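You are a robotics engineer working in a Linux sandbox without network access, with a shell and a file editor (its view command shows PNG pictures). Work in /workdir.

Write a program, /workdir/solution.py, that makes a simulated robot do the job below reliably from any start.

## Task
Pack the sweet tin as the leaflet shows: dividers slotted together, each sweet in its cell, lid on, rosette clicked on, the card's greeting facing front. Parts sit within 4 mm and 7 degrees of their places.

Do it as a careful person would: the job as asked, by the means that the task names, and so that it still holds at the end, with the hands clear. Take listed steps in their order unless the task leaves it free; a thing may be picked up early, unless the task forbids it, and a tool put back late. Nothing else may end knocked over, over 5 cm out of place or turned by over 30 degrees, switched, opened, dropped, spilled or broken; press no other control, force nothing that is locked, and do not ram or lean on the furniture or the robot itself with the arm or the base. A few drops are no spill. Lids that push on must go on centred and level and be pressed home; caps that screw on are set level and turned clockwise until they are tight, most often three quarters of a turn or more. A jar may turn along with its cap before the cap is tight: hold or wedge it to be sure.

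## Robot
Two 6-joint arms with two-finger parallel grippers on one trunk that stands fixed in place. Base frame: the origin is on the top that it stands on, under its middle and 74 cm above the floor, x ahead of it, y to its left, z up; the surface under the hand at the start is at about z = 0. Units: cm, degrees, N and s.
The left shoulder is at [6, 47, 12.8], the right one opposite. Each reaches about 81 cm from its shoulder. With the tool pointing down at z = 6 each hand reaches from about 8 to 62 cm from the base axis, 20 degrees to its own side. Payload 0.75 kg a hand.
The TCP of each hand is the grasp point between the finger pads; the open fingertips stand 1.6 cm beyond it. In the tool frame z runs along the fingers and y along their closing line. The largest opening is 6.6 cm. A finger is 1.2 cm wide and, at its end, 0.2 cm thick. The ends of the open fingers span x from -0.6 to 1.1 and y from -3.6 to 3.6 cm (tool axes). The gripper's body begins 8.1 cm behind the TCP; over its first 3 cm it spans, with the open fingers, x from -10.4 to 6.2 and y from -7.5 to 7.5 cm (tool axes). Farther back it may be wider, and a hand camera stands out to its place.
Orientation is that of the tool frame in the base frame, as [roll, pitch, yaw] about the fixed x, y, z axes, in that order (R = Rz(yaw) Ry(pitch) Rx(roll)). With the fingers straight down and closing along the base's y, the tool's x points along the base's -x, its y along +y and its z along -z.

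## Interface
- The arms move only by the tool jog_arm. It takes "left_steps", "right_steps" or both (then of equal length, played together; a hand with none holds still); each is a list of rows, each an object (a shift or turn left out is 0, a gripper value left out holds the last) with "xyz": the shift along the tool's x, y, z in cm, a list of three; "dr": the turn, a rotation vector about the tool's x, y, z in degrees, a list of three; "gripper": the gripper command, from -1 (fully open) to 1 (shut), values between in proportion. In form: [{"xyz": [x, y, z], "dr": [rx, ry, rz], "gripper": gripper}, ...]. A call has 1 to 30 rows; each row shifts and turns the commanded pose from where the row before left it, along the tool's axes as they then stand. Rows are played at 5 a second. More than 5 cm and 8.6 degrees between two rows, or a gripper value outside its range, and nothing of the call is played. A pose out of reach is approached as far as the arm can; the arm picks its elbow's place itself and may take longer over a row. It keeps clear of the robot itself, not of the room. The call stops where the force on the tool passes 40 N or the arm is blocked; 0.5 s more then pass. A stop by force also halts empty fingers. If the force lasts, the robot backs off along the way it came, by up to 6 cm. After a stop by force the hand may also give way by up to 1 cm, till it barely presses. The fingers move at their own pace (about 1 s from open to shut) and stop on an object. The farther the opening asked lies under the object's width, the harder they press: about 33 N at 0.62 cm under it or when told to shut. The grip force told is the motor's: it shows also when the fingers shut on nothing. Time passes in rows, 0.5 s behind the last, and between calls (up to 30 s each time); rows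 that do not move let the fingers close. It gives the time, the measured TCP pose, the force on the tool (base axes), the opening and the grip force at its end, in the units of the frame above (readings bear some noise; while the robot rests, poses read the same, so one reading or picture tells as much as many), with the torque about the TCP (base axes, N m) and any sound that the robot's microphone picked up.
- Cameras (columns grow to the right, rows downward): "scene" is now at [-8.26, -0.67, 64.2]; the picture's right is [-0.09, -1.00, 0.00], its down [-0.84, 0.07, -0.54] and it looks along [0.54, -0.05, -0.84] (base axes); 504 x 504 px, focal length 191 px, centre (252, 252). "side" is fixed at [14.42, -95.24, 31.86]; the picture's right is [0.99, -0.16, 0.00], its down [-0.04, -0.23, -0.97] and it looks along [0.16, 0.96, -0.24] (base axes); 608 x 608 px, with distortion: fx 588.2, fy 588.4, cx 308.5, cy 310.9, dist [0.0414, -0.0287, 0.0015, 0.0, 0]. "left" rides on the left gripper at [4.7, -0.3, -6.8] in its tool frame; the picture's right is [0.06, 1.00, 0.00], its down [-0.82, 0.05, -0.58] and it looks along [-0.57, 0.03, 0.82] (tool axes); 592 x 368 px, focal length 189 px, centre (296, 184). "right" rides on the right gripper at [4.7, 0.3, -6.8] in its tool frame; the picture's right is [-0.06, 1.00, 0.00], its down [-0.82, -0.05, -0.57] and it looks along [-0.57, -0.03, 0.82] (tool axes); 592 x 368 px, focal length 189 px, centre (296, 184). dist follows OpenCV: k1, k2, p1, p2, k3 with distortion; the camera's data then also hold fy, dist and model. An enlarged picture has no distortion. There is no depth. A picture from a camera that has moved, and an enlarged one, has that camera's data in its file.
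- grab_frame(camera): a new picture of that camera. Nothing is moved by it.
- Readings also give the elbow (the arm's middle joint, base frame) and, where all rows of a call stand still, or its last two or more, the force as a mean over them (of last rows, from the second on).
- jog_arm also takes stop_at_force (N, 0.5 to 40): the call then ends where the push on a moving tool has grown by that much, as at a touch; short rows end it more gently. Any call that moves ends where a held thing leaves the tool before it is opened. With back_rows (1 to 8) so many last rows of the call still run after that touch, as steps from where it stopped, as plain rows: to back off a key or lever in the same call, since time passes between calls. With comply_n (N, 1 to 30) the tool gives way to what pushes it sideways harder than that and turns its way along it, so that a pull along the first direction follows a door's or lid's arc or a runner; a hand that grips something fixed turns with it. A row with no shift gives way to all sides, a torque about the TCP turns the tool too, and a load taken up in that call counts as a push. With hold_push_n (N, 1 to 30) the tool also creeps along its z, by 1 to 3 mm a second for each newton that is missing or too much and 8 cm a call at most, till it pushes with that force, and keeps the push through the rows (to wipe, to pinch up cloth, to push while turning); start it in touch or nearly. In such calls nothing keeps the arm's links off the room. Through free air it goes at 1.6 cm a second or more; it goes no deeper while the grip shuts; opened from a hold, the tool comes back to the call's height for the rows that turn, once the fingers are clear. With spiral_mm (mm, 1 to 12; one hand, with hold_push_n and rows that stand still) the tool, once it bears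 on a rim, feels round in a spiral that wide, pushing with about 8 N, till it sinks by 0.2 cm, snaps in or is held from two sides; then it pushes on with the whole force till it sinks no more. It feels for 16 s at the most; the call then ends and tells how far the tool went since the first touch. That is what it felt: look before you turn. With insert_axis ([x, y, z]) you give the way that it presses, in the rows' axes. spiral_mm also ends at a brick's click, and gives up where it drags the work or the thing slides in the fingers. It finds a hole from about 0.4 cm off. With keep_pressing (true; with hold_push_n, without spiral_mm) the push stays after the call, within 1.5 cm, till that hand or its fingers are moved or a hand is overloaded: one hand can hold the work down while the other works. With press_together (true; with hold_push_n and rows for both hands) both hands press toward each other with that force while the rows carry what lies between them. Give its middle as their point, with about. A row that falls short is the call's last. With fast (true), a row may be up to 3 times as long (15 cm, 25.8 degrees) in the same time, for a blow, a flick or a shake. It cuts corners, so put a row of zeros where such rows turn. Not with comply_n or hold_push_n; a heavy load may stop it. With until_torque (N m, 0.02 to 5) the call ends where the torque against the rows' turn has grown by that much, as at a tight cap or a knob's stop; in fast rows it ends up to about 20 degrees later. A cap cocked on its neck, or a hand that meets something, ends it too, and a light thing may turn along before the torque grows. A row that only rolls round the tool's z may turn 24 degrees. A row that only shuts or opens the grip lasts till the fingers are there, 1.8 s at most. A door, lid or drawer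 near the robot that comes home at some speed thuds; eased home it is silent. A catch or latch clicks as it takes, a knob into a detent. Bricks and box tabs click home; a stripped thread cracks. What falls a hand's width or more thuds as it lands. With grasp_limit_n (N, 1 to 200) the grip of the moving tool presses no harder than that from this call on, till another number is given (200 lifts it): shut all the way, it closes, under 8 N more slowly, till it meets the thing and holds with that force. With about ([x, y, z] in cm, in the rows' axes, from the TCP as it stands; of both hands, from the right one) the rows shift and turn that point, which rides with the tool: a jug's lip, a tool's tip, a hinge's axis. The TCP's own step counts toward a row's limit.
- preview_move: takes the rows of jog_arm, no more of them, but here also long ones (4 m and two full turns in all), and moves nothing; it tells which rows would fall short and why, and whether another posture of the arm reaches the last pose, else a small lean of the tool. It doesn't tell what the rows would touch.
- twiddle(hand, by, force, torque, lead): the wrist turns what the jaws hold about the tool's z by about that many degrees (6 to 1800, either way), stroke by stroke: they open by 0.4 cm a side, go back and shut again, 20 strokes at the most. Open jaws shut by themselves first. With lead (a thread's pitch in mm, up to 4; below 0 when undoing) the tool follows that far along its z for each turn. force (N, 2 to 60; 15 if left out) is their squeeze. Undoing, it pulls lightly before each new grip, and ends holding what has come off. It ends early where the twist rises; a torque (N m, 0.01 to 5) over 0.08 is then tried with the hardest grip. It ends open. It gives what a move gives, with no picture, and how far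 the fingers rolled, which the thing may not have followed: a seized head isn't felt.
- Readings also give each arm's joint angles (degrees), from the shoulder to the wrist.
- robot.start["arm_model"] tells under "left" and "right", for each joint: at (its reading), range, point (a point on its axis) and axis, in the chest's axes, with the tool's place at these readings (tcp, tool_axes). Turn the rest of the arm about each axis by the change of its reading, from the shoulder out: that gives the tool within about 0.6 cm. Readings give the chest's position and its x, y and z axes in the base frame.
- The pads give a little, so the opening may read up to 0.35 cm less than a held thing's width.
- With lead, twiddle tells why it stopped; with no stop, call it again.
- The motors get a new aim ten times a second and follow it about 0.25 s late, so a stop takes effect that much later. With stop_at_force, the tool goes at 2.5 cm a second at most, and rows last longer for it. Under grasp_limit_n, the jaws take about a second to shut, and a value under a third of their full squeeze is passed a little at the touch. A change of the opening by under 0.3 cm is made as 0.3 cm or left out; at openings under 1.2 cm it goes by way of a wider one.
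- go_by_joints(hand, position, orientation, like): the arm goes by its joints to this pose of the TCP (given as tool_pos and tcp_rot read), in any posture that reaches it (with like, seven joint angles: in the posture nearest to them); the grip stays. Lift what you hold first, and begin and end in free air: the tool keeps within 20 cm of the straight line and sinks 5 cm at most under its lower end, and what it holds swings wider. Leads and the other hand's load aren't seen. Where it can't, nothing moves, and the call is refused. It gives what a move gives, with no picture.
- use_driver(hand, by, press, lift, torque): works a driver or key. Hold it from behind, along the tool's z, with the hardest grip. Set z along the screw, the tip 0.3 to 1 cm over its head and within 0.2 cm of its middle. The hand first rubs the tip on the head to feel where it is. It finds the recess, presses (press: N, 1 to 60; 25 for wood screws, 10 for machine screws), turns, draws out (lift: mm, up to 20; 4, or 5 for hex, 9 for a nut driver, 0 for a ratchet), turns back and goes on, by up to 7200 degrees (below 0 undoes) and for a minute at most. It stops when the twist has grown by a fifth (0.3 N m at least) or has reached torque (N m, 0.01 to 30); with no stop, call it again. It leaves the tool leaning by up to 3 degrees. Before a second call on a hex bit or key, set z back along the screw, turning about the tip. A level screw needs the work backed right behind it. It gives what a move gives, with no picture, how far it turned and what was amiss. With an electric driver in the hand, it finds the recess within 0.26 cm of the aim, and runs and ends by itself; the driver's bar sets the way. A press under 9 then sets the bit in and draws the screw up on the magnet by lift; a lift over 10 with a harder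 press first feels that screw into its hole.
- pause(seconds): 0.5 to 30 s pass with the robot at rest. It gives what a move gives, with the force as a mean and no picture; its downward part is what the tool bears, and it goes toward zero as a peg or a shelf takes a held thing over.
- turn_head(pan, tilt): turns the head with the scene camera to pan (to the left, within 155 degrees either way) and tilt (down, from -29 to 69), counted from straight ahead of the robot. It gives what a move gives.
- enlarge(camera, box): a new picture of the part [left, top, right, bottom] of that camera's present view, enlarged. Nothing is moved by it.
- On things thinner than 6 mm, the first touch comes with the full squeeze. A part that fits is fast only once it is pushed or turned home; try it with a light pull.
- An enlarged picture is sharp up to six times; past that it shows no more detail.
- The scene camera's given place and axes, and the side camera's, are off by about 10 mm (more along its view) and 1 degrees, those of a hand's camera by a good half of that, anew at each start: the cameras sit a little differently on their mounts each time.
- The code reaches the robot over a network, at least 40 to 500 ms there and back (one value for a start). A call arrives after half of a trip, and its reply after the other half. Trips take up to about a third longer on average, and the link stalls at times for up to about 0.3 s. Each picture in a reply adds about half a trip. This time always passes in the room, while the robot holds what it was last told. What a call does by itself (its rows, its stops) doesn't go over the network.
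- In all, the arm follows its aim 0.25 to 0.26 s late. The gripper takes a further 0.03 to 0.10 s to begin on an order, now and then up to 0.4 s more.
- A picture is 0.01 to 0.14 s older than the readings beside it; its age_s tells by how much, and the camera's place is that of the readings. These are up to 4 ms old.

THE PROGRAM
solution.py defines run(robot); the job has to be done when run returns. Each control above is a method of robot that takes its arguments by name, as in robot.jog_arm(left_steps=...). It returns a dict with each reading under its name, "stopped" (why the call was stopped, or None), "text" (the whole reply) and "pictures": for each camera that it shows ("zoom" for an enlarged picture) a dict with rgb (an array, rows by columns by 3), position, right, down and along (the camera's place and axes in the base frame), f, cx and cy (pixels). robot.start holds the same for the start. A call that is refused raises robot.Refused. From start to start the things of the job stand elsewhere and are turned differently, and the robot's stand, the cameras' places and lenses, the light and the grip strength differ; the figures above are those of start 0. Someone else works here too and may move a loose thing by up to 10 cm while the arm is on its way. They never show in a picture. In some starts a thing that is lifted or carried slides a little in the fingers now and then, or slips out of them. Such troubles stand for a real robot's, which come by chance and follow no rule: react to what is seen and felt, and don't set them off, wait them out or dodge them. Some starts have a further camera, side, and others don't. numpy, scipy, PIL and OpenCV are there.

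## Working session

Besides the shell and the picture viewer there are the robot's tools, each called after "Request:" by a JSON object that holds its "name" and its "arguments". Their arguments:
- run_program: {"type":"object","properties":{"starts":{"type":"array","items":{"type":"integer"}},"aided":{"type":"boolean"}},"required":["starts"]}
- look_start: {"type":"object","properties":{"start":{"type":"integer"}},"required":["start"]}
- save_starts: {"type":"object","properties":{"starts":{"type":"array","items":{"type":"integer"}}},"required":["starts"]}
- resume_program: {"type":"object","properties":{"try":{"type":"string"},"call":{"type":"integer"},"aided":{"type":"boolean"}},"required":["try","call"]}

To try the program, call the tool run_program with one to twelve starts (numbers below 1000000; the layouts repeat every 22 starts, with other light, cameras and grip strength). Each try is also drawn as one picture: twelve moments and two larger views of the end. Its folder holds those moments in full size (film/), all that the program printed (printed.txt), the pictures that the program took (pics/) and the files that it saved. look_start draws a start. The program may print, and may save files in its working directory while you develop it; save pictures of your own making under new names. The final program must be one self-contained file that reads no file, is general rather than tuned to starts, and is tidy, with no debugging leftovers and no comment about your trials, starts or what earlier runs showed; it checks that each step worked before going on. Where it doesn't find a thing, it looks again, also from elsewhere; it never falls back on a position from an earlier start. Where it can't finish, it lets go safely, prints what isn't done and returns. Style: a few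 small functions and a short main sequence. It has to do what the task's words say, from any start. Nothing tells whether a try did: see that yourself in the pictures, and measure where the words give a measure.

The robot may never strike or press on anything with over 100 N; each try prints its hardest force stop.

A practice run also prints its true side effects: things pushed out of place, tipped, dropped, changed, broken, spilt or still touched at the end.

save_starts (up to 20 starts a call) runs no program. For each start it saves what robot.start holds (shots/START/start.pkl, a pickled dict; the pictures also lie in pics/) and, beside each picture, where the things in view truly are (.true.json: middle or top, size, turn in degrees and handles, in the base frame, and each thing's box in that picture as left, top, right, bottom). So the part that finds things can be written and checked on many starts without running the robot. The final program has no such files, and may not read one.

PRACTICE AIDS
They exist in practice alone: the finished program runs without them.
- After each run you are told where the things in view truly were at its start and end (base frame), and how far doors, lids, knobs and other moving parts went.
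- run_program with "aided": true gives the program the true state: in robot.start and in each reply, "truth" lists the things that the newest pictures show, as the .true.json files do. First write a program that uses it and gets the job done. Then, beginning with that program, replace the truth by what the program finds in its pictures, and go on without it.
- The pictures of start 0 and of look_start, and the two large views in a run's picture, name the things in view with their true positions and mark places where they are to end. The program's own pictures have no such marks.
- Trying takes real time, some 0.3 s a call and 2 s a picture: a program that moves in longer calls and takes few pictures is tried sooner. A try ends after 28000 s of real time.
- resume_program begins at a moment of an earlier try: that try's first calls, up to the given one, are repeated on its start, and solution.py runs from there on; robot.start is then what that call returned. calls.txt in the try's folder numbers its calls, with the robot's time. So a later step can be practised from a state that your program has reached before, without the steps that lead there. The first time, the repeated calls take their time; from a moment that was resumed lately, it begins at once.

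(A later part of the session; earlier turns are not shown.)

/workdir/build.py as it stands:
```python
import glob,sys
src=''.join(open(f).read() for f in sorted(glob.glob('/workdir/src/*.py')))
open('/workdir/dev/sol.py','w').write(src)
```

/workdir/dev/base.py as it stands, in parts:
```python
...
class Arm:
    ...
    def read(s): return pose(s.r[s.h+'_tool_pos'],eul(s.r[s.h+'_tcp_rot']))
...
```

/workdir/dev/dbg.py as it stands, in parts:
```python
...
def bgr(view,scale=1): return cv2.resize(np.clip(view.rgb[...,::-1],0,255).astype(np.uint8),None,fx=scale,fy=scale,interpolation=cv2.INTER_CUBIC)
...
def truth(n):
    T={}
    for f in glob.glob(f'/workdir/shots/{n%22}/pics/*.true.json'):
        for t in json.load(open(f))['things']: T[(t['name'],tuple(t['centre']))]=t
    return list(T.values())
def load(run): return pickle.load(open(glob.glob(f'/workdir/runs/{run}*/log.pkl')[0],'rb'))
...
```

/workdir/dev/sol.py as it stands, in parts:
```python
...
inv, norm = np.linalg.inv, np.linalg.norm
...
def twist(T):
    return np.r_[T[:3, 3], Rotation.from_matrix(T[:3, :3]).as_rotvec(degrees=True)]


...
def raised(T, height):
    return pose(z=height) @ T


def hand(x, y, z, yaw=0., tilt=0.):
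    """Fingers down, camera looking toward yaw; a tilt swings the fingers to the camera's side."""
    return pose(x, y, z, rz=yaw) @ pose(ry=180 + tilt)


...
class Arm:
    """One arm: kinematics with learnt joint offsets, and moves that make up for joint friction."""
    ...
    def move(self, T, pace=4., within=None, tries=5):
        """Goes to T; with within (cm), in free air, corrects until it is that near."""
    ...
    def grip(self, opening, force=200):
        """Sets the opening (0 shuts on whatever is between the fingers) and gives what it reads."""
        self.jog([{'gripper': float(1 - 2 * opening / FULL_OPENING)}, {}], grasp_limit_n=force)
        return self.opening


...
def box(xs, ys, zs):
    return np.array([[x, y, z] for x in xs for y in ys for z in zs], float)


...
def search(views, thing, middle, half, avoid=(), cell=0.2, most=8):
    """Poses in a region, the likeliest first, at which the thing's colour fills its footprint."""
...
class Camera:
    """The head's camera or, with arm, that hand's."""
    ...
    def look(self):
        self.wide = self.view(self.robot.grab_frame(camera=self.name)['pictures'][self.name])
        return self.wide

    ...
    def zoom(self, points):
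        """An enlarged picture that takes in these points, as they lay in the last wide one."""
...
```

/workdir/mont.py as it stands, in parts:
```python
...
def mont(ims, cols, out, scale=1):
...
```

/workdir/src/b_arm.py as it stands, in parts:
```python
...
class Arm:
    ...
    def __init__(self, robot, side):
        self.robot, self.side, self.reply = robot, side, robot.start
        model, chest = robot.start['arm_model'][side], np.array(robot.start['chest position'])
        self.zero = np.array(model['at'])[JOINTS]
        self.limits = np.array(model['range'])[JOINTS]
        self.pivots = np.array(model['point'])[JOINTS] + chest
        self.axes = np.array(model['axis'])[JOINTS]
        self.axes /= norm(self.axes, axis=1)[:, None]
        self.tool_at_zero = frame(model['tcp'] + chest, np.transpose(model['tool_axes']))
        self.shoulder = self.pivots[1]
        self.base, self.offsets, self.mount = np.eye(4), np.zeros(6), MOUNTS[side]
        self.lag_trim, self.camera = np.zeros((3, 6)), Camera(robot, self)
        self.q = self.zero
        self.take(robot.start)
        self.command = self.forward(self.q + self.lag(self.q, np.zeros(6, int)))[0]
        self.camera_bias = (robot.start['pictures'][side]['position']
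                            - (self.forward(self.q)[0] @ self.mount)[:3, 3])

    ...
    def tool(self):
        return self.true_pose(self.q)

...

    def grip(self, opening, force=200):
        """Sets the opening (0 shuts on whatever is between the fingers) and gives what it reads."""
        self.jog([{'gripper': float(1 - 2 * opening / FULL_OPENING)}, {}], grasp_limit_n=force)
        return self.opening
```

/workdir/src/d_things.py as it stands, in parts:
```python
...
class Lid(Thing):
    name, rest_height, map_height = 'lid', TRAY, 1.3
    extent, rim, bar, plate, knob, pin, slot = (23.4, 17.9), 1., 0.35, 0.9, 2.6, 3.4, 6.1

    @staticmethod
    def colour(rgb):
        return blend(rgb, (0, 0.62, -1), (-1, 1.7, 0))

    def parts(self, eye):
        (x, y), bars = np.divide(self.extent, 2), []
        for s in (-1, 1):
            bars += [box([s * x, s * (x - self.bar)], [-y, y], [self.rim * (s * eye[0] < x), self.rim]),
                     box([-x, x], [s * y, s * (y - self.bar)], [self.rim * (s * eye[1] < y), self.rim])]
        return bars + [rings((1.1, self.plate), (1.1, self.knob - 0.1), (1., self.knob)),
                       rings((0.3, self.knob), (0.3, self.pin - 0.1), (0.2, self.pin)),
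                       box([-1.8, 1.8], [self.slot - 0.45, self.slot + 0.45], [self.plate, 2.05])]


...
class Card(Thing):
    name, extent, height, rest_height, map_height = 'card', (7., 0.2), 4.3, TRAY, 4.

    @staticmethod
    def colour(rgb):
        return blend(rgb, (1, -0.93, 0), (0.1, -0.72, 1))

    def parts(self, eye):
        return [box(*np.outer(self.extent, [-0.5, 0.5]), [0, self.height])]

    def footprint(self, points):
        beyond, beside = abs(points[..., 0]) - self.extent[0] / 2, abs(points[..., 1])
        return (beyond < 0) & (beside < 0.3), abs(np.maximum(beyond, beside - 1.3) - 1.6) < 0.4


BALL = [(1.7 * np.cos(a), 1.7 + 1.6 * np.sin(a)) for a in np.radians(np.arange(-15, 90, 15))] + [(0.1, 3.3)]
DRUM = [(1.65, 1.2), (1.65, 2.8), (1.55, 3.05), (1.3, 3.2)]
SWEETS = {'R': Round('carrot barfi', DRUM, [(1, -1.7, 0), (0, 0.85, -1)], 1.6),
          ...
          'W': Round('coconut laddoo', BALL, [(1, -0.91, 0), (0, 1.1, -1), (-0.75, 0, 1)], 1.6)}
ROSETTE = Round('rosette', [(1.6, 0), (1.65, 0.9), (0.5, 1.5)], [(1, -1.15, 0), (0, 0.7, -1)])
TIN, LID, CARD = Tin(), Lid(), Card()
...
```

```bash
cd /workdir && cat dev/base.py dev/dbg.py dev/exp.py mont.py plot.py; cat runs/012_start14/printed.txt | cut -c1-260 | head -120; ls runs
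```

```text
import numpy as np, cv2, pickle
from scipy.spatial.transform import Rotation as Rot
def pose(p=(0,0,0), R=None):
    T=np.eye(4); T[:3,3]=p
    if R is not None: T[:3,:3]=R
    return T
def rotv(v): return Rot.from_rotvec(v).as_matrix()
def eul(e): return Rot.from_euler('xyz',e,degrees=True).as_matrix()
def down(yaw=0): return eul([180,0,180+yaw])
inv=np.linalg.inv
def vec(T): return np.r_[T[:3,3],Rot.from_matrix(T[:3,:3]).as_rotvec(degrees=True)]
class Kin:
    def __init__(s,start,h):
        m=start['arm_model'][h]; k=[0,1,3,4,5,6]; s.k=k
        c=np.array(start['chest position'])
        s.q0=np.radians(m['at'])[k]; s.pt=np.array(m['point'])[k]+c
        s.ax=np.array(m['axis'])[k]; s.ax/=np.linalg.norm(s.ax,axis=1)[:,None]
        s.T0=pose(np.array(m['tcp'])+c,Rot.from_matrix(np.array(m['tool_axes']).T).as_matrix())
    def fk(s,q):
        T=np.eye(4); A=[];P=[]
        for a,p,d in zip(s.ax,s.pt,q-s.q0):
            A.append(T[:3,:3]@a); P.append(T[:3,:3]@p+T[:3,3])
            R=rotv(a*d); T=T@pose(p-R@p,R)
        T=T@s.T0; A=np.array(A); P=np.array(P)
        return T,np.vstack([np.cross(A,T[:3,3]-P).T,A.T])
    def ik(s,T,q):
        q=np.array(q,float)
        for _ in range(30):
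            F,J=s.fk(q)
            e=np.r_[T[:3,3]-F[:3,3],Rot.from_matrix(T[:3,:3]@F[:3,:3].T).as_rotvec()]
            d=np.linalg.solve(J.T@J+1e-6*np.eye(6),J.T@e); q+=d*min(1,0.3/(abs(d).max()+1e-12))
            if abs(d).max()<1e-7: break
        return q
class Rec:
    def __init__(s,robot): s.r=robot; s.start=robot.start; s.Refused=robot.Refused; s.log=[('start',{},robot.start,{})]; s.note={}
    def __getattr__(s,n):
        def f(**k):
            r=getattr(s.r,n)(**k); s.log.append((n,k,r,dict(s.note))); return r
        return f
    def save(s): pickle.dump(s.log,open('log.pkl','wb'))
class Arm:
    def __init__(s,robot,h):
        s.robot=robot; s.h=h; s.kin=Kin(robot.start,h); s.r=robot.start; s.cmd=s.read()
    def read(s): return pose(s.r[s.h+'_tool_pos'],eul(s.r[s.h+'_tcp_rot']))
    def go(s,T):
        s.robot.note[s.h]=T.copy()
        s.r=s.robot.go_by_joints(hand=s.h,position=T[:3,3].tolist(),orientation=Rot.from_matrix(T[:3,:3]).as_euler('xyz',degrees=True).tolist()); s.cmd=T.copy()
    def jog(s,T,step=2.0,still=0,**kw):
        d=vec(inv(s.cmd)@T); n=int(max(1,np.ceil(np.linalg.norm(d[:3])/step),np.ceil(np.linalg.norm(d[3:])/8)))
        rows=[];A=s.cmd
        for i in range(1,n+1):
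            B=s.cmd@pose(d[:3]*i/n,rotv(np.radians(d[3:])*i/n)); v=vec(inv(A)@B); A=B
            rows.append({'xyz':v[:3].tolist(),'dr':v[3:].tolist()})
        s.robot.note[s.h]=T.copy()
        s.r=s.robot.jog_arm(**{s.h+'_steps':rows+[{}]*still},**kw); s.cmd=T.copy()
        if s.r['stopped']: print('STOP',s.r['stopped'])
    def grip(s,g,**kw):
        s.r=s.robot.jog_arm(**{s.h+'_steps':[{'gripper':g}]},**kw)
    def show(s,tag=''):
        r=s.r;h=s.h
        print(tag,r['time'],r[h+'_tool_pos'],r[h+'_tcp_rot'],r[h+'_ft_force'],r[h+'_grip_width'],r[h+'_finger_force'],r['stopped'],[l for l in r['text'].split('\n') if not l.startswith(('left','right','time','chest','head'))])
def proj(p, X):
    d=np.asarray(X,float)-p['position']; z=d@p['along']
    return np.stack([p['cx']+p['f']*(d@p['right'])/z, p['cy']+p['f']*(d@p['down'])/z],-1)
def zoom(robot,cam,p,X,w):
    u,v=proj(p,X); H,W=p['rgb'].shape[:2]; h=w*H/W
    u=min(max(u,w/2),W-w/2); v=min(max(v,h/2),H-h/2)
    return robot.enlarge(camera=cam,box=[int(u-w/2),int(v-h/2),int(u-w/2)+int(w),int(v-h/2)+int(h)])['pictures']['zoom']
def gravity(kin,q):
    T=np.eye(4); A=[];P=[]
    for a,p,d in zip(kin.ax,kin.pt,q-kin.q0):
        A.append(T[:3,:3]@a); P.append(T[:3,:3]@p+T[:3,3]); R=rotv(a*d); T=T@pose(p-R@p,R)
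    T=T@kin.T0
    masses=[(1,0.8,0.3*P[1]+0.7*P[2]),(2,0.73,0.4*P[2]+0.6*P[4]),(4,0.12,0.5*(P[4]+P[5])),(5,0.6,T[:3,:3]@[-0.7,0,-9.5]+T[:3,3])]
    return np.array([sum(-0.098*m*np.cross(A[j],c-P[j])[2] for k,m,c in masses if k>=j) for j in range(6)])
from sol import *
import pickle, json, glob, sys
sys.path.insert(0,'/workdir')
from mont import mont
np.set_printoptions(precision=2,suppress=True,linewidth=180)
def bgr(view,scale=1): return cv2.resize(np.clip(view.rgb[...,::-1],0,255).astype(np.uint8),None,fx=scale,fy=scale,interpolation=cv2.INTER_CUBIC)
def dot(im,p,c,scale,r=1): cv2.circle(im,tuple(np.round((p+.5)*scale-.5).astype(int).tolist()),r,c,-1)
def draw(view,fit=None,scale=1,im=None):
    if im is None: im=bgr(view,scale)
    k=0
    for v,P,N,l,_ in getattr(fit,'edges',[]):
        r=fit.misses[k:k+len(P)]; k+=len(P)
        if v is view:
            for p,e in zip(view.pixels(apply(fit.pose,P)),r): dot(im,p,(0,255,0) if abs(e)<.6 else (255,255,0) if e>0 else (255,0,255),scale,0 if scale<2 else 1)
    return im
def draw_model(view,thing,T,scale=1,im=None,c=(255,0,0)):
    if im is None: im=bgr(view,scale)
    P,N=outline(view,thing.parts((inv(T)@view.place)[:3,3]),T)
    for p in view.pixels(apply(T,P)): dot(im,p,c,scale,0 if scale<2 else 1)
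    return im
def truth(n):
    T={}
    for f in glob.glob(f'/workdir/shots/{n%22}/pics/*.true.json'):
        for t in json.load(open(f))['things']: T[(t['name'],tuple(t['centre']))]=t
    return list(T.values())
def load(run): return pickle.load(open(glob.glob(f'/workdir/runs/{run}*/log.pkl')[0],'rb'))
def scene_views(n):
    log=load(f'007_start{n}'); P=[list(r['pictures'].values())[0] for k,_,r,_ in log if k in('grab_frame','enlarge')]
    S=Camera(None); V=[S.view(p) for p in P]
    c=search(V[:1],TIN,(30,0),(22,25),cell=.3); S.balance(V[0],c[0]); V=[S.view(p) for p in P]
    f=Fit(V[1:],TIN,c[0],FREE,1.5); S.levelling=on_table(f.pose)@inv(f.pose)
    return [S.view(p) for p in P],on_table(f.pose),f
def sdf(view,parts,T,px):
    out=[]
    for p in parts:
        c=in_front(apply(inv(view.place)@T,p))
        if len(c)<3: continue
        a=view.project(c); a=a[cv2.convexHull(a.astype(np.float32),returnPoints=False)[:,0]]
        d=np.roll(a,-1,0)-a; n=d[:,::-1]*[1,-1]/(norm(d,axis=1)[:,None]+1e-9)
        out.append((px@n.T-(a*n).sum(1)).max(1))
    return np.min(out,0)
def shape_fit(groups,make,p0,spread,rounds=4,slack=.6,ps=.3):
    """groups: list of [views, pose]"""
    p0=np.array(p0,float); p=p0.copy(); n=len(p); T0=[g[1] for g in groups]; X=np.zeros((len(groups),6))
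    for it in range(rounds):
        th=make(*p); data=[]; fits=[]
        for g,(V,T) in enumerate(groups):
            T=T0[g]@pose(*X[g]); f=Fit(V,th,T,np.zeros(6),slack); fits.append(f)
            for v in V:
                P,N=outline(v,th.parts((inv(T)@v.place)[:3,3]),T); u=th.shows(P); P,N=P[u],N[u]
                if len(P)==0: continue
                px=v.pixels(apply(T,P)); off,_=find_edges(v,px,N,th.colour,max(3,int(slack/2**it*v.f/norm((inv(T)@v.place)[:3,3])))); ok=np.isfinite(off)
                data.append((g,v,(px+N*off[:,None])[ok]))
        def fun(z):
            th=make(*(p0+z[:n])); return np.concatenate([sdf(v,th.parts((inv(T0[g])@v.place)[:3,3]),T0[g]@pose(*z[n+6*g:n+6*g+6]),px) for g,v,px in data])
        z,A=least_squares(fun,np.r_[p-p0,X.ravel()],np.r_[np.ones(n)*ps,np.tile(np.maximum(spread,1e-3),len(groups))],max(1.5,8/2**it),4)
        p=p0+z[:n]; X=z[n:].reshape(-1,6); r=fun(z)
    print('shape',np.round(p,3).tolist(),len(r),(abs(r)<1.5).mean().round(2),r[abs(r)<1.5].std().round(2))
    return make(*p),[T@pose(*x) for T,x in zip(T0,X)]
from dbg import *
def main(robot):
    L=Arm(robot,'left'); R=Arm(robot,'right')
    def prev(A,T):
        rows=[];C=A.command
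        for W in (raised(T,8),T):
            p=twist(inv(C)@W); C=W; rows.append({'xyz':p[:3].tolist(),'dr':p[3:].tolist()})
        r=robot.preview_move(**{A.side+'_steps':rows}); return r
    L.move(hand(16,30,16,-60))
    seen=set()
    for r_ in (12.5,14,16):
        for tilt in (-10,0,10,20):
            o=[]
            for rel in (0,45,90,135):
                b=-58; T=hand(6+r_*np.cos(np.radians(b)),47+r_*np.sin(np.radians(b)),3.0,b+rel,tilt)
                r=prev(L,T); t=r['text']
                if len(seen)<3 and t[:25] not in seen: seen.add(t[:25]); print(r.keys(),t[:500])
                o.append((L.joints_for(T) is not None,t[:70].replace('\n',' ')))
            print(r_,tilt,o)
    R.move(hand(24,-38,16,90))
    for yaw in (90,-90): print(prev(R,hand(21,-43,4.5,yaw))['text'][:200])
import sys, cv2, numpy as np
def mont(ims, cols, out, scale=1):
    h=max(i.shape[0] for i in ims); w=max(i.shape[1] for i in ims)
    rows=(len(ims)+cols-1)//cols
    M=np.zeros((rows*h,cols*w,3),np.uint8)
    for k,i in enumerate(ims):
        M[(k//cols)*h:(k//cols)*h+i.shape[0],(k%cols)*w:(k%cols)*w+i.shape[1]]=i
    if scale!=1: M=cv2.resize(M,None,fx=scale,fy=scale,interpolation=cv2.INTER_AREA if scale<1 else cv2.INTER_CUBIC)
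    cv2.imwrite(out,M)
import numpy as np, cv2
def plot(series,w=620,h=300,title=''):
    im=np.full((h,w,3),255,np.uint8)
    X=np.concatenate([s[0] for s in series]);Y=np.concatenate([s[1] for s in series])
    x0,x1,y0,y1=X.min(),X.max(),Y.min(),Y.max()
    P=lambda x,y:np.c_[40+(x-x0)/(x1-x0)*(w-50),h-15-(y-y0)/(y1-y0+1e-9)*(h-30)].round().astype(np.int32)
    for y in np.linspace(y0,y1,7):
        p=P(np.array([x0,x1]),np.array([y,y])); cv2.line(im,tuple(p[0].tolist()),tuple(p[1].tolist()),(220,220,220)); cv2.putText(im,'%.2f'%y,(0,int(p[0,1])+4),0,.38,(0,0,0))
    for s,c in zip(series,[(200,0,0),(0,0,220),(0,150,0),(0,150,200)]):
        p=P(*s); cv2.polylines(im,[p],False,c)
        for a in p: cv2.circle(im,tuple(a.tolist()),2,c,-1)
    cv2.putText(im,title+' x %.1f..%.1f'%(x0,x1),(60,12),0,.4,(0,0,0))
    return im
dict_keys(['stopped', 'text', 'left hand would fall short', 'pictures']) left hand would fall short: row 2 (row 2: the arm would meet the robot's body; short by 5.5 cm and 0.0 degrees; no clear posture reaches the last pose from here; it does with the tool tur
12.5 -10 [(True, 'left hand would fall short: row 2 (row 2: the arm would meet the robot'), (True, 'left hand would fall short: row 2 (row 2: the arm would meet the robot'), (True, 'left hand would fall short: row 2 (row 2: the arm would meet the robot'), (Tru
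12.5 0 [(True, 'left hand would fall short: row 2 (row 2: the arm would meet the robot'), (True, 'left hand would fall short: row 2 (row 2: the arm would meet the robot'), (True, 'left hand would fall short: row 2 (row 2: the arm would meet the robot'), (True,
12.5 10 [(True, 'left hand would fall short: row 2 (row 2: the arm would meet the robot'), (True, 'left hand would fall short: row 2 (row 2: the arm would meet the robot'), (True, 'left hand would fall short: row 2 (row 2: the arm would meet the robot'), (True
12.5 20 [(True, 'left hand would fall short: row 2 (row 2: the arm would meet the robot'), (True, 'left hand would fall short: row 2 (row 2: the arm would meet the robot'), (True, 'left hand would fall short: row 2 (row 2: the arm would meet the robot'), (True
14 -10 [(True, 'left hand would fall short: row 2 (row 2: the arm would meet the robot'), (True, 'left hand would fall short: row 2 (row 2: the arm would meet the robot'), (True, 'left hand would fall short: row 2 (row 2: the arm would meet the robot'), (True,
dict_keys(['stopped', 'text', 'every row is in reach', 'pictures']) every row is in reach
14 0 [(True, 'every row is in reach'), (True, 'left hand would fall short: row 2 (row 2: the arm would meet the robot'), (True, 'left hand would fall short: row 2 (row 2: the arm would meet the robot'), (True, 'left hand would fall short: row 2 (row 2: the arm
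14 10 [(True, 'every row is in reach'), (True, 'left hand would fall short: row 2 (row 2: the arm would meet the robot'), (True, 'left hand would fall short: row 2 (row 2: the arm would meet the robot'), (True, 'left hand would fall short: row 2 (row 2: the ar
14 20 [(True, 'every row is in reach'), (True, 'left hand would fall short: row 2 (row 2: the arm would meet the robot'), (True, 'left hand would fall short: row 2 (row 2: the arm would meet the robot'), (True, 'left hand would fall short: row 2 (row 2: the ar
16 -10 [(True, 'every row is in reach'), (True, 'left hand would fall short: row 2 (row 2: the arm would meet the robot'), (True, 'left hand would fall short: row 2 (row 2: the arm would meet the robot'), (True, 'every row is in reach')]
16 0 [(True, 'every row is in reach'), (True, 'left hand would fall short: row 2 (row 2: the arm would meet the robot'), (True, 'left hand would fall short: row 2 (row 2: the arm would meet the robot'), (True, 'left hand would fall short: row 2 (row 2: the arm
16 10 [(True, 'every row is in reach'), (True, 'left hand would fall short: row 2 (row 2: the arm would meet the robot'), (True, 'left hand would fall short: row 2 (row 2: the arm would meet the robot'), (True, 'left hand would fall short: row 2 (row 2: the ar
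16 20 [(True, 'every row is in reach'), (True, 'left hand would fall short: row 2 (row 2: the arm would meet the robot'), (True, 'left hand would fall short: row 2 (row 2: the arm would meet the robot'), (True, 'left hand would fall short: row 2 (row 2: the ar
right hand would fall short: row 2 (row 2: the arm would meet the robot's body; short by 4.4 cm and 0.0 degrees; no clear posture reaches the last pose from here; it does with the tool turned by [-21.
right hand would fall short: row 2 (row 2: the arm would meet the robot's body; short by 4.2 cm and 0.0 degrees; no clear posture reaches the last pose from here; it does with the tool turned by [0.0,
003_start0
003_start3
003_start6
004_start0
005_start0
006_start10
006_start7
006_start9
007_start13
007_start18
007_start2
007_start3
007_start8
007_start9
008_start0
009_start0
010_start0
011_start7
012_start14
```

View /workdir/start0/pics/000_scene.png

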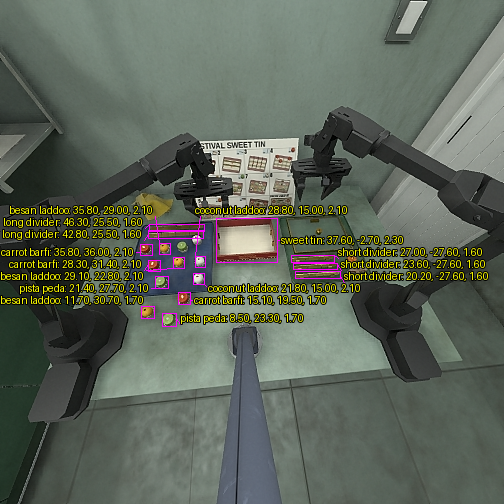

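View /workdir/start0/pics/000_side.png

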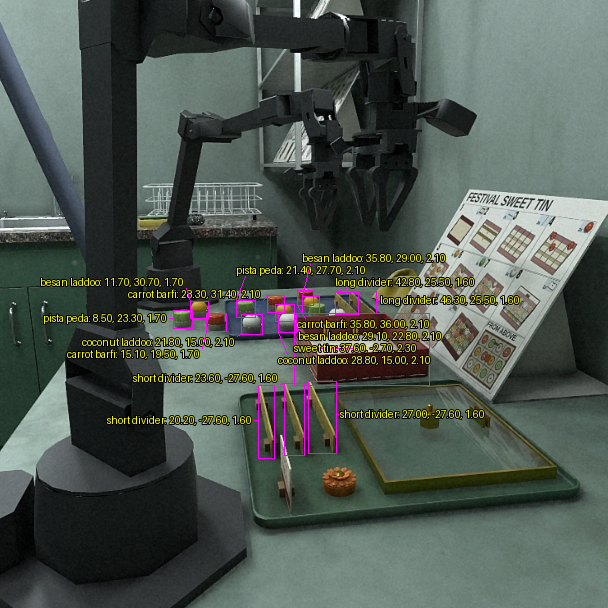

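```bash
cd /workdir && python - <<'E'
import sys; sys.path.insert(0,'dev')
from dbg import *
log=load('012')
k=0
for n,a,r,_ in log:
    if n=='preview_move':
        if k<32 or k>46: print(k, r['text'][:330].replace("left hand would fall short: row 2 (row 2: the arm would meet the robot's body;",''))
        k+=1
print(log[0][2]['arm_model']['left'])
for n in range(22):
    T=truth(n)
    print(n,[ (t['name'][:4],np.round(t['centre'][:2],1).tolist(),round(np.hypot(t['centre'][0]-6,t['centre'][1]-47),1)) for t in T if t['centre'][2]<1.8 and 'div' not in t['name']])
E
```

```text
0  short by 5.5 cm and 0.0 degrees; no clear posture reaches the last pose from here; it does with the tool turned by [7.0, 29.0, -4.0] degrees about the base axes)
1  short by 7.5 cm and 0.0 degrees; no clear posture reaches the last pose from here)
2  short by 7.6 cm and 0.0 degrees; no clear posture reaches the last pose from here)
3  short by 7.1 cm and 0.0 degrees; no clear posture reaches the last pose from here)
4  short by 5.5 cm and 0.0 degrees; no clear posture reaches the last pose from here; it does with the tool turned by [13.0, 8.0, 0.0] degrees about the base axes)
5  short by 7.4 cm and 0.0 degrees; no clear posture reaches the last pose from here)
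6  short by 7.7 cm and 0.0 degrees; no clear posture reaches the last pose from here)
7  short by 7.3 cm and 0.0 degrees; no clear posture reaches the last pose from here)
8  short by 6.9 cm and 0.0 degrees; no clear posture reaches the last pose from here; it does with the tool turned by [3.0, 14.0, 2.0] degrees about the base axes)
9  short by 7.4 cm and 0.0 degrees; no clear posture reaches the last pose from here)
10  short by 7.6 cm and 0.0 degrees; no clear posture reaches the last pose from here)
11  short by 7.0 cm and 0.0 degrees; no clear posture reaches the last pose from here)
12  short by 6.9 cm and 0.0 degrees; another posture of the arm reaches the last pose)
13  short by 7.4 cm and 0.0 degrees; no clear posture reaches the last pose from here)
14  short by 7.5 cm and 0.0 degrees; no clear posture reaches the last pose from here)
15  short by 6.6 cm and 0.0 degrees; no clear posture reaches the last pose from here)
16  short by 1.9 cm and 0.0 degrees; no clear posture reaches the last pose from here; it does with the tool turned by [3.0, 14.0, -2.0] degrees about the base axes)
17  short by 7.5 cm and 0.0 degrees; no clear posture reaches the last pose from here)
18  short by 7.5 cm and 0.0 degrees; no clear posture reaches the last pose from here)
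19  short by 4.2 cm and 0.0 degrees; no clear posture reaches the last pose from here; it does with the tool turned by [13.0, 8.0, 2.0] degrees about the base axes)
20 every row is in reach
21  short by 7.4 cm and 0.0 degrees; no clear posture reaches the last pose from here)
22  short by 7.2 cm and 0.0 degrees; no clear posture reaches the last pose from here)
23  short by 4.8 cm and 0.0 degrees; no clear posture reaches the last pose from here; it does with the tool turned by [25.0, 16.0, 0.0] degrees about the base axes)
24 every row is in reach
25  short by 7.3 cm and 0.0 degrees; no clear posture reaches the last pose from here)
26  short by 7.4 cm and 0.0 degrees; no clear posture reaches the last pose from here)
27  short by 5.1 cm and 0.0 degrees; no clear posture reaches the last pose from here)
28 every row is in reach
29  short by 7.3 cm and 0.0 degrees; no clear posture reaches the last pose from here)
30  short by 7.2 cm and 0.0 degrees; no clear posture reaches the last pose from here)
31  short by 5.2 cm and 0.0 degrees; no clear posture reaches the last pose from here)
47  short by 3.4 cm and 0.0 degrees; no clear posture reaches the last pose from here; it does with the tool turned by [25.0, 15.0, -7.0] degrees about the base axes)
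48 right hand would fall short: row 2 (row 2: the arm would meet the robot's body; short by 4.4 cm and 0.0 degrees; no clear posture reaches the last pose from here; it does with the tool turned by [-21.0, 21.0, 0.0] degrees about the base axes)
49 right hand would fall short: row 2 (row 2: the arm would meet the robot's body; short by 4.2 cm and 0.0 degrees; no clear posture reaches the last pose from here; it does with the tool turned by [0.0, 30.0, 0.0] degrees about the base axes)
{'at': [42.02, 12.9, 0.0, 75.41, -0.08, 92.31, 41.95], 'range': [[-175.0, 175.0], [-104.0, 70.0], [0.0, 0.0], [2.0, 178.0], [-175.0, 175.0], [-105.0, 126.0], [-175.0, 175.0]], 'point': [[6.0, 47.0, -4.8], [6.0, 47.0, 0.0], [6.0, 47.0, 0.0], [15.29, 38.63, 27.92], [30.14, 25.25, 28.51], [37.57, 18.56, 28.8], [37.49, 18.65, 18.33]], 'axis': [[0.0, 0.0, -1.0], [0.6693, 0.743, 0.0], [0.0, 0.0, 0.0], [0.6693, 0.743, 0.0], [-0.7426, 0.669, -0.0294], [0.6693, 0.743, 0.0014], [0.0072, -0.0083, 0.9999]], 'slides': [False, False, False, False, False, False, False], 'tcp': [37.43, 18.73, 8.83], 'tool_axes': [[-1.0, 0.0002, 0.0064], [0.0002, 1.0, 0.0083], [-0.0064, 0.0083, -0.9999]]}
0 [('pist', [8.5, 23.3], np.float64(23.8)), ('carr', [15.1, 19.5], np.float64(29.0)), ('besa', [11.7, 30.7], np.float64(17.3))]
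1 [('carr', [14.6, 28.6], np.float64(20.3)), ('pist', [9.3, 18.5], np.float64(28.7)), ('pist', [6.3, 32.1], np.float64(14.9))]
2 [('pist', [14.8, 17.6], np.float64(30.7)), ('carr', [20.3, 31.1], np.float64(21.4))]
3 [('pist', [18.9, 41.8], np.float64(13.9)), ('carr', [12.7, 32.5], np.float64(16.0)), ('besa', [19.0, 35.2], np.float64(17.6)), ('pist', [16.8, 25.3], np.float64(24.2))]
4 [('carr', [19.5, 43.6], np.float64(13.9)), ('pist', [12.4, 24.6], np.float64(23.3)), ('carr', [20.2, 30.8], np.float64(21.5))]
5 [('carr', [15.3, 36.1], np.float64(14.3)), ('besa', [11.5, 23.2], np.float64(24.4))]
6 [('carr', [13.9, 25.9], np.float64(22.5)), ('besa', [17.9, 34.0], np.float64(17.6))]
7 [('carr', [9.9, 30.8], np.float64(16.7)), ('carr', [15.4, 23.7], np.float64(25.1))]
8 [('carr', [12.1, 35.4], np.float64(13.1)), ('besa', [14.5, 26.8], np.float64(21.9))]
9 [('carr', [9.8, 34.0], np.float64(13.5)), ('carr', [9.4, 21.4], np.float64(25.8))]
10 [('besa', [8.9, 19.3], np.float64(27.9)), ('pist', [8.8, 33.3], np.float64(14.0))]
11 [('carr', [16.0, 32.2], np.float64(17.9)), ('besa', [19.7, 20.2], np.float64(30.1))]
12 [('besa', [16.5, 22.7], np.float64(26.5)), ('besa', [12.6, 30.5], np.float64(17.8)), ('pist', [20.5, 34.8], np.float64(18.9))]
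13 [('carr', [14.9, 32.0], np.float64(17.4)), ('carr', [18.9, 50.2], np.float64(13.3))]
14 [('pist', [16.4, 28.0], np.float64(21.7)), ('pist', [12.8, 36.1], np.float64(12.8))]
15 [('carr', [15.6, 22.4], np.float64(26.4)), ('carr', [12.1, 28.5], np.float64(19.5)), ('pist', [19.9, 30.1], np.float64(21.9))]
16 [('carr', [18.2, 35.3], np.float64(16.9)), ('besa', [20.4, 43.6], np.float64(14.8)), ('besa', [12.6, 23.1], np.float64(24.8))]
17 [('pist', [7.5, 30.3], np.float64(16.8)), ('carr', [9.3, 23.4], np.float64(23.8))]
18 [('carr', [11.6, 32.8], np.float64(15.3)), ('pist', [19.2, 40.1], np.float64(14.9)), ('besa', [19.3, 24.2], np.float64(26.4))]
19 [('pist', [12.3, 20.6], np.float64(27.1)), ('carr', [19.8, 25.3], np.float64(25.7)), ('besa', [20.3, 17.8], np.float64(32.5))]
20 [('pist', [8.4, 32.8], np.float64(14.4)), ('besa', [10.3, 19.1], np.float64(28.2))]
21 [('carr', [12.8, 25.6], np.float64(22.5)), ('pist', [18.2, 41.2], np.float64(13.5)), ('pist', [19.5, 27.7], np.float64(23.6))]
```

```bash
cd /workdir && cat > dev/exp.py <<'E'
from dbg import *
import re
def main(robot):
    L=Arm(robot,'left')
    def rmin(b,z,tilt,rel):
        rows=[];C=L.command
        for r_ in (26,18,16,14,12,10,8):
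            W=hand(6+r_*np.cos(np.radians(b)),47+r_*np.sin(np.radians(b)),z,b+rel,tilt)
            p=twist(inv(C)@W); C=W; rows.append({'xyz':p[:3].tolist(),'dr':p[3:].tolist()})
        t=robot.preview_move(left_steps=rows)['text']
        m=re.search(r'row (\d+): ([^;]*); short by ([\d.]+) cm',t)
        if not m: return 0
        return (26,18,16,14,12,10,8)[int(m[1])-1]+float(m[3])+(0 if 'body' in m[2] else 100)
    L.move(hand(20,26,16,-58))
    for z in (2.6,3.4,5,8,12):
        print('z',z)
        for tilt in (-10,0,10,20,30):
            print(tilt,[round(rmin(-58,z,tilt,rel),1) for rel in (0,20,45,90,135,170)])
    print([ (b,round(rmin(b,3.4,0,0),1)) for b in (-100,-90,-70,-45,-20,0,15)])
    L.grip(4.4)
    print([round(rmin(-58,3.4,0,rel),1) for rel in (0,20,45,90,135,170)])
E
```

```text
(no output)
```

Request:
{"name": "run_program", "arguments": {"starts": [14]}}

```text
start 14: the program ran to its end; ended at 34 s after 165 calls; force stops 0; side effects: none; picture: runs/013_start14/film.png
truly, at the start (base frame, cm): sweet tin middle [40.5, 0.9, 2.3], turned -96.0 degrees; long divider middle [47.8, 30.5, 1.6], turned -90.0 degrees; long divider middle [51.3, 30.5, 1.6], turned -90.0 degrees; short divider middle [25.3, -23.0, 1.6], turned -90.0 degrees; short divider middle [28.7, -23.0, 1.6], turned -90.0 degrees; short divider middle [32.1, -23.0, 1.6], turned -90.0 degrees; carrot barfi middle [26.8, 41.0, 2.1], turned -90.0 degrees; pista peda middle [16.4, 28.0, 1.7], turned 22.0 degrees; coconut laddoo middle [26.8, 20.0, 2.1], turned 98.0 degrees; carrot barfi middle [33.8, 41.0, 2.1], turned -168.0 degrees; besan laddoo middle [26.8, 34.0, 2.1], turned -43.0 degrees; carrot barfi middle [40.8, 41.0, 2.1], turned 51.0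 degrees; besan laddoo middle [33.1, 28.6, 2.1], turned 72.0 degrees; pista peda middle [12.8, 36.1, 1.7], turned 122.0 degrees; coconut laddoo middle [33.8, 20.0, 2.1], turned 4.0 degrees; besan laddoo middle [40.8, 34.0, 2.1], turned 98.0 degrees
truly, at the end (base frame, cm): sweet tin middle [40.5, 0.9, 2.3], turned -96.0 degrees; long divider middle [47.8, 30.5, 1.6], turned -90.0 degrees; long divider middle [51.3, 30.5, 1.6], turned -90.0 degrees; short divider middle [25.3, -23.0, 1.6], turned -90.0 degrees; short divider middle [28.7, -23.0, 1.6], turned -90.0 degrees; short divider middle [32.1, -23.0, 1.6], turned -90.0 degrees; carrot barfi middle [26.8, 41.0, 2.1], turned -90.0 degrees; pista peda middle [16.4, 28.0, 1.7], turned 22.0 degrees; coconut laddoo middle [26.8, 20.0, 2.1], turned 98.0 degrees; carrot barfi middle [33.8, 41.0, 2.1], turned -168.0 degrees; besan laddoo middle [26.8, 34.0, 2.1], turned -43.0 degrees; carrot barfi middle [40.8, 41.0, 2.1], turned 51.0 degrees; besan laddoo middle [33.1, 28.6, 2.1], turned 72.0 degrees; pista peda middle [12.8, 36.1, 1.7], turned 122.0 degrees; coconut laddoo middle [33.8, 20.0, 2.1], turned 4.0 degrees; besan laddoo middle [40.8, 34.0, 2.1], turned 98.0 degrees
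z 2.6
-10 [15.7, 16.4, 18.3, 17.4, 15.0, 12.4]
0 [13.9, 15.6, 17.6, 17.5, 16.2, 15.0]
10 [13.0, 14.5, 17.0, 17.5, 17.2, 18.4]
20 [12.4, 13.8, 16.2, 17.5, 19.4, 24.7]
30 [12.2, 13.6, 15.2, 18.4, 19.8, 27.3]
z 3.4
-10 [14.8, 16.4, 18.3, 17.4, 15.0, 12.2]
0 [13.9, 15.6, 17.6, 17.4, 16.1, 14.2]
10 [12.9, 14.5, 17.0, 17.4, 17.2, 18.0]
20 [12.5, 13.8, 16.0, 17.4, 18.1, 21.3]
30 [12.6, 13.8, 15.2, 17.4, 19.7, 26.9]
z 5
-10 [13.9, 15.6, 17.6, 17.0, 14.6, 11.8]
0 [13.0, 14.7, 16.9, 17.2, 15.4, 13.8]
10 [12.6, 13.9, 16.2, 17.2, 16.2, 15.8]
20 [12.9, 14.1, 15.7, 17.3, 17.5, 19.6]
30 [13.0, 14.2, 15.2, 17.2, 19.1, 25.7]
z 8
-10 [12.7, 14.1, 15.7, 15.7, 13.6, 11.3]
0 [12.5, 13.9, 15.4, 15.8, 13.7, 11.8]
10 [12.5, 13.8, 15.3, 15.8, 14.0, 14.6]
20 [12.8, 14.1, 15.2, 16.1, 14.2, 16.4]
30 [13.0, 14.2, 15.1, 16.2, 14.8, 19.9]
z 12
-10 [0, 8.4, 9.7, 10.2, 9.2, 0]
0 [0, 0, 9.4, 10.2, 9.3, 0]
10 [0, 0, 9.4, 10.7, 8.5, 0]
20 [0, 0, 9.6, 10.5, 10.2, 13.2]
30 [0, 0, 9.8, 10.0, 12.4, 16.2]
[(-100, 13.6), (-90, 13.7), (-70, 13.7), (-45, 13.8), (-20, 13.8), (0, 13.8), (15, 13.9)]
[14.2, 15.4, 16.9, 16.3, 15.7, 14.2]
```

```bash
cd /workdir
python - <<'E'
import sys; sys.path.insert(0,'dev')
from dbg import *
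for s in ('left','right'):
    S=pickle.load(open(f'runs/011_start7/shots_{s}.pkl','rb'))
    print(type(S),len(S),type(S[0]))
    V=[v for x in S for v in (x if isinstance(x,(list,tuple)) else [x]) if isinstance(v,View)]
    print(len(V))
    mont([bgr(v) for v in V[:9]],3,f'v/{s}.png')
E
```

```text
<class 'tuple'> 2 <class 'numpy.ndarray'>
0Traceback (most recent call last):
  File "<stdin>", line 8, in <module>
  File "/workdir/mont.py", line 3, in mont
    h=max(i.shape[0] for i in ims); w=max(i.shape[1] for i in ims)
ValueError: max() iterable argument is empty
```

```bash
cd /workdir && python - <<'E'
import sys; sys.path.insert(0,'dev')
from dbg import *
def flat(x):
    if isinstance(x,View): yield x
    elif isinstance(x,(list,tuple)):
        for y in x: yield from flat(y)
    elif isinstance(x,dict):
        for y in x.values(): yield from flat(y)
for s in ('left','right'):
    S=pickle.load(open(f'runs/011_start7/shots_{s}.pkl','rb'))
    V=list(flat(S)); print(len(V),type(S[1]))
    mont([bgr(v) for v in V[:9]],3,f'v/{s}.png',0.8)
E
```

```text
12 <class 'list'>
24 <class 'list'>
```

View /workdir/v/left.png

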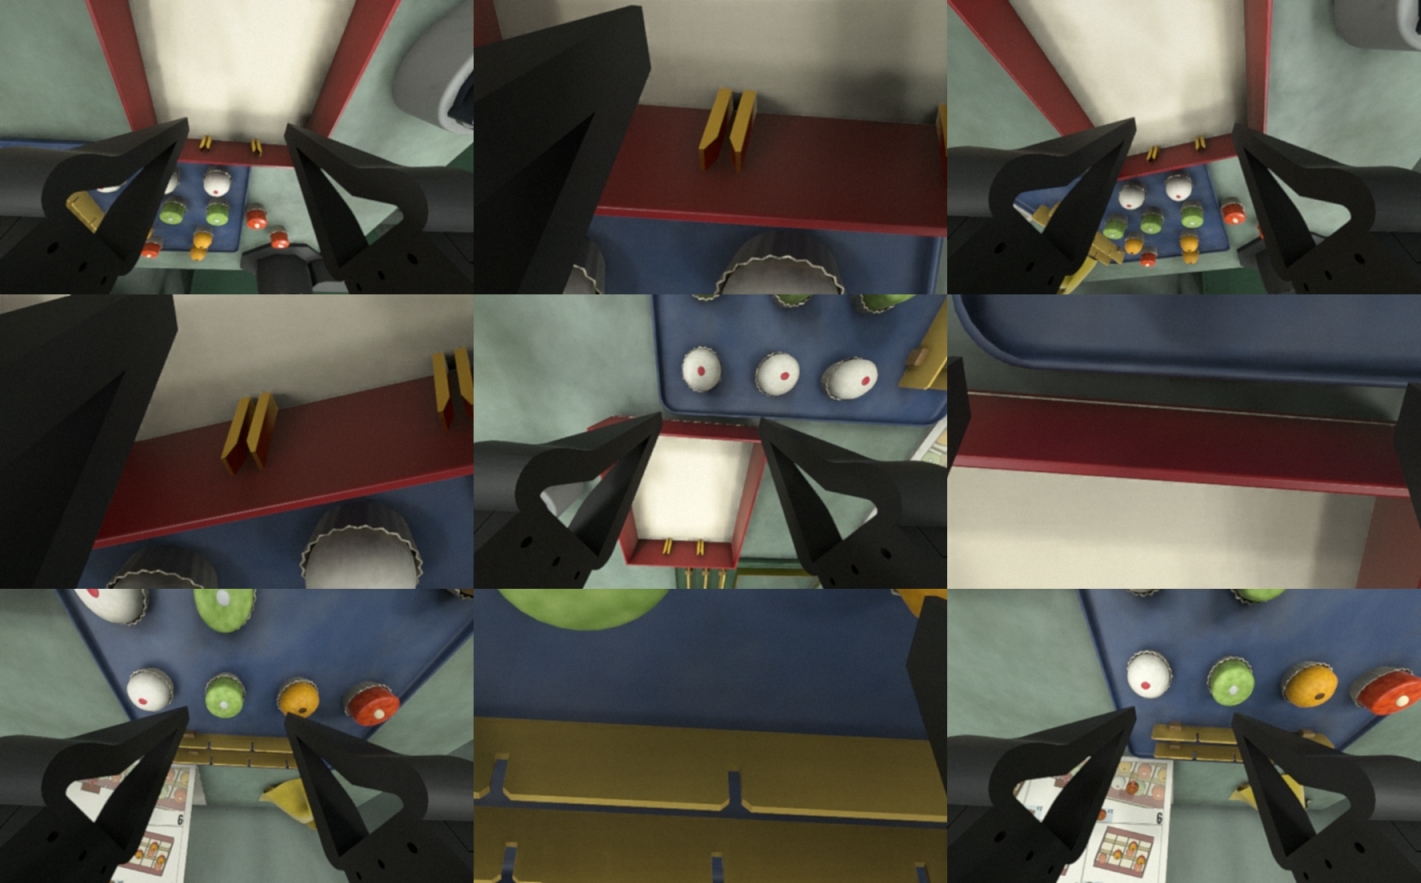

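View /workdir/v/right.png

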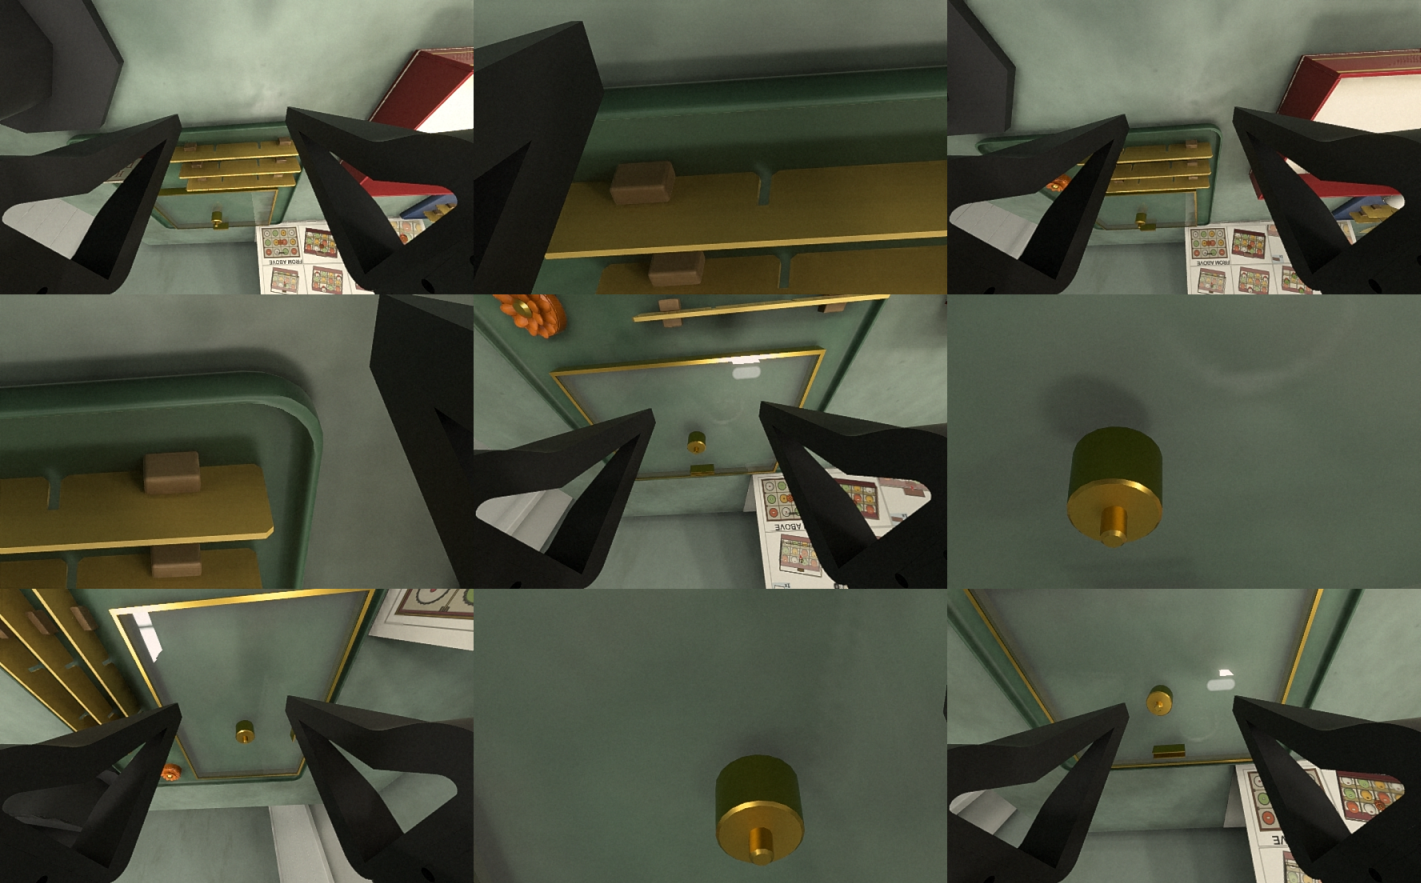

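```bash
cd /workdir && python - <<'E'
import re
p='src/d_things.py'; s=open(p).read()
s=s.replace("BALL = [(1.7 * np.cos(a), 1.7 + 1.6 * np.sin(a))","BALL = [(1.72 * np.cos(a), 1.7 + 1.59 * np.sin(a))").replace("[(0.1, 3.3)]","[(0.1, 3.29)]")
s=s.replace("DRUM = [(1.65, 1.2), (1.65, 2.8), (1.55, 3.05), (1.3, 3.2)]","DRUM = [(1.65, 1.2), (1.65, 2.81), (1.57, 3.03), (1.4, 3.15)]")
s=s.replace("[(1.6, 0), (1.65, 0.9), (0.5, 1.5)]","[(1.58, 0), (1.58, 1.05), (0.5, 1.5)]")
s=s.replace("'card', (7., 0.2), 4.3,","'card', (7.1, 0.2), 4.2,")
s=s.replace("(23.4, 17.9), 1., 0.35, 0.9, 2.6, 3.4, 6.1","(23.5, 18.), 1., 0.33, 0.9, 2.6, 3.4, 6.15")
open(p,'w').write(s)
p='src/b_arm.py'; s=open(p).read()
s=s.replace("""        self.shoulder = self.pivots[1]
""","""        self.shoulder, self.sign = self.pivots[1], np.sign(self.pivots[1, 1])
""")
s=s.replace("""    def grip(self,""","""    def travel(self, T, height):
        \"\"\"Goes to T with the TCP at least that high on the way.\"\"\"
        if self.tool[2, 3] < height - 0.5 and norm((self.tool - T)[:2, 3]) > 2:
            self.move(raised(self.tool, height - self.tool[2, 3]), 2.)
        self.move(T)

    def park(self):
        T = hand(28, 36 * self.sign, 22, -20 * self.sign)
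        if norm((self.tool - T)[:3, 3]) > 4:
            self.travel(T, 8)

    def grip(self,""")
open(p,'w').write(s)
E
cat > dev/exp.py <<'E'
from dbg import *
def main(robot):
    L=Arm(robot,'left'); R=Arm(robot,'right'); S=Camera(robot)
    L.park(); R.park()
    robot.turn_head(pan=0,tilt=58)
    S.look()
    V=[S.zoom(box([x, x + 29], [y, y + 38], [0, 4])) for x in (2, 29) for y in (-53, -17, 19)]
    print([v.rgb.shape for v in V],[round(v.f) for v in V])
E
python build.py; python - <<'E'
import sys; sys.path.insert(0,'/workdir/dev')
from dbg import *
log=load('007_start2')
for n,a,r,_ in log: print(n,a if n!='jog_arm' else '',[ (k,p['rgb'].shape,p['f']) for k,p in r['pictures'].items()])
E
```

```text
start {} [('scene', (504, 504, 3), 205.2), ('right', (368, 592, 3), 189.1), ('left', (368, 592, 3), 189.1), ('side', (608, 608, 3), 820.5)]
go_by_joints {'hand': 'left', 'position': [28.0, 62.0, 26.0], 'orientation': [-180.0, 1.2722218725854067e-14, -149.99999999999997]} []
go_by_joints {'hand': 'right', 'position': [28.0, -62.0, 26.0], 'orientation': [180.0, 0.0, 150.00000000000003]} []
turn_head {'pan': 0, 'tilt': 58} []
grab_frame {'camera': 'scene'} [('scene', (504, 504, 3), 205.2)]
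enlarge {'camera': 'scene', 'box': [61, 133, 188, 260]} [('zoom', (504, 504, 3), 814.2)]
enlarge {'camera': 'scene', 'box': [188, 133, 315, 260]} [('zoom', (504, 504, 3), 814.2)]
enlarge {'camera': 'scene', 'box': [315, 133, 442, 260]} [('zoom', (504, 504, 3), 814.2)]
enlarge {'camera': 'scene', 'box': [61, 260, 188, 387]} [('zoom', (504, 504, 3), 814.2)]
enlarge {'camera': 'scene', 'box': [188, 260, 315, 387]} [('zoom', (504, 504, 3), 814.2)]
enlarge {'camera': 'scene', 'box': [315, 260, 442, 387]} [('zoom', (504, 504, 3), 814.2)]
```

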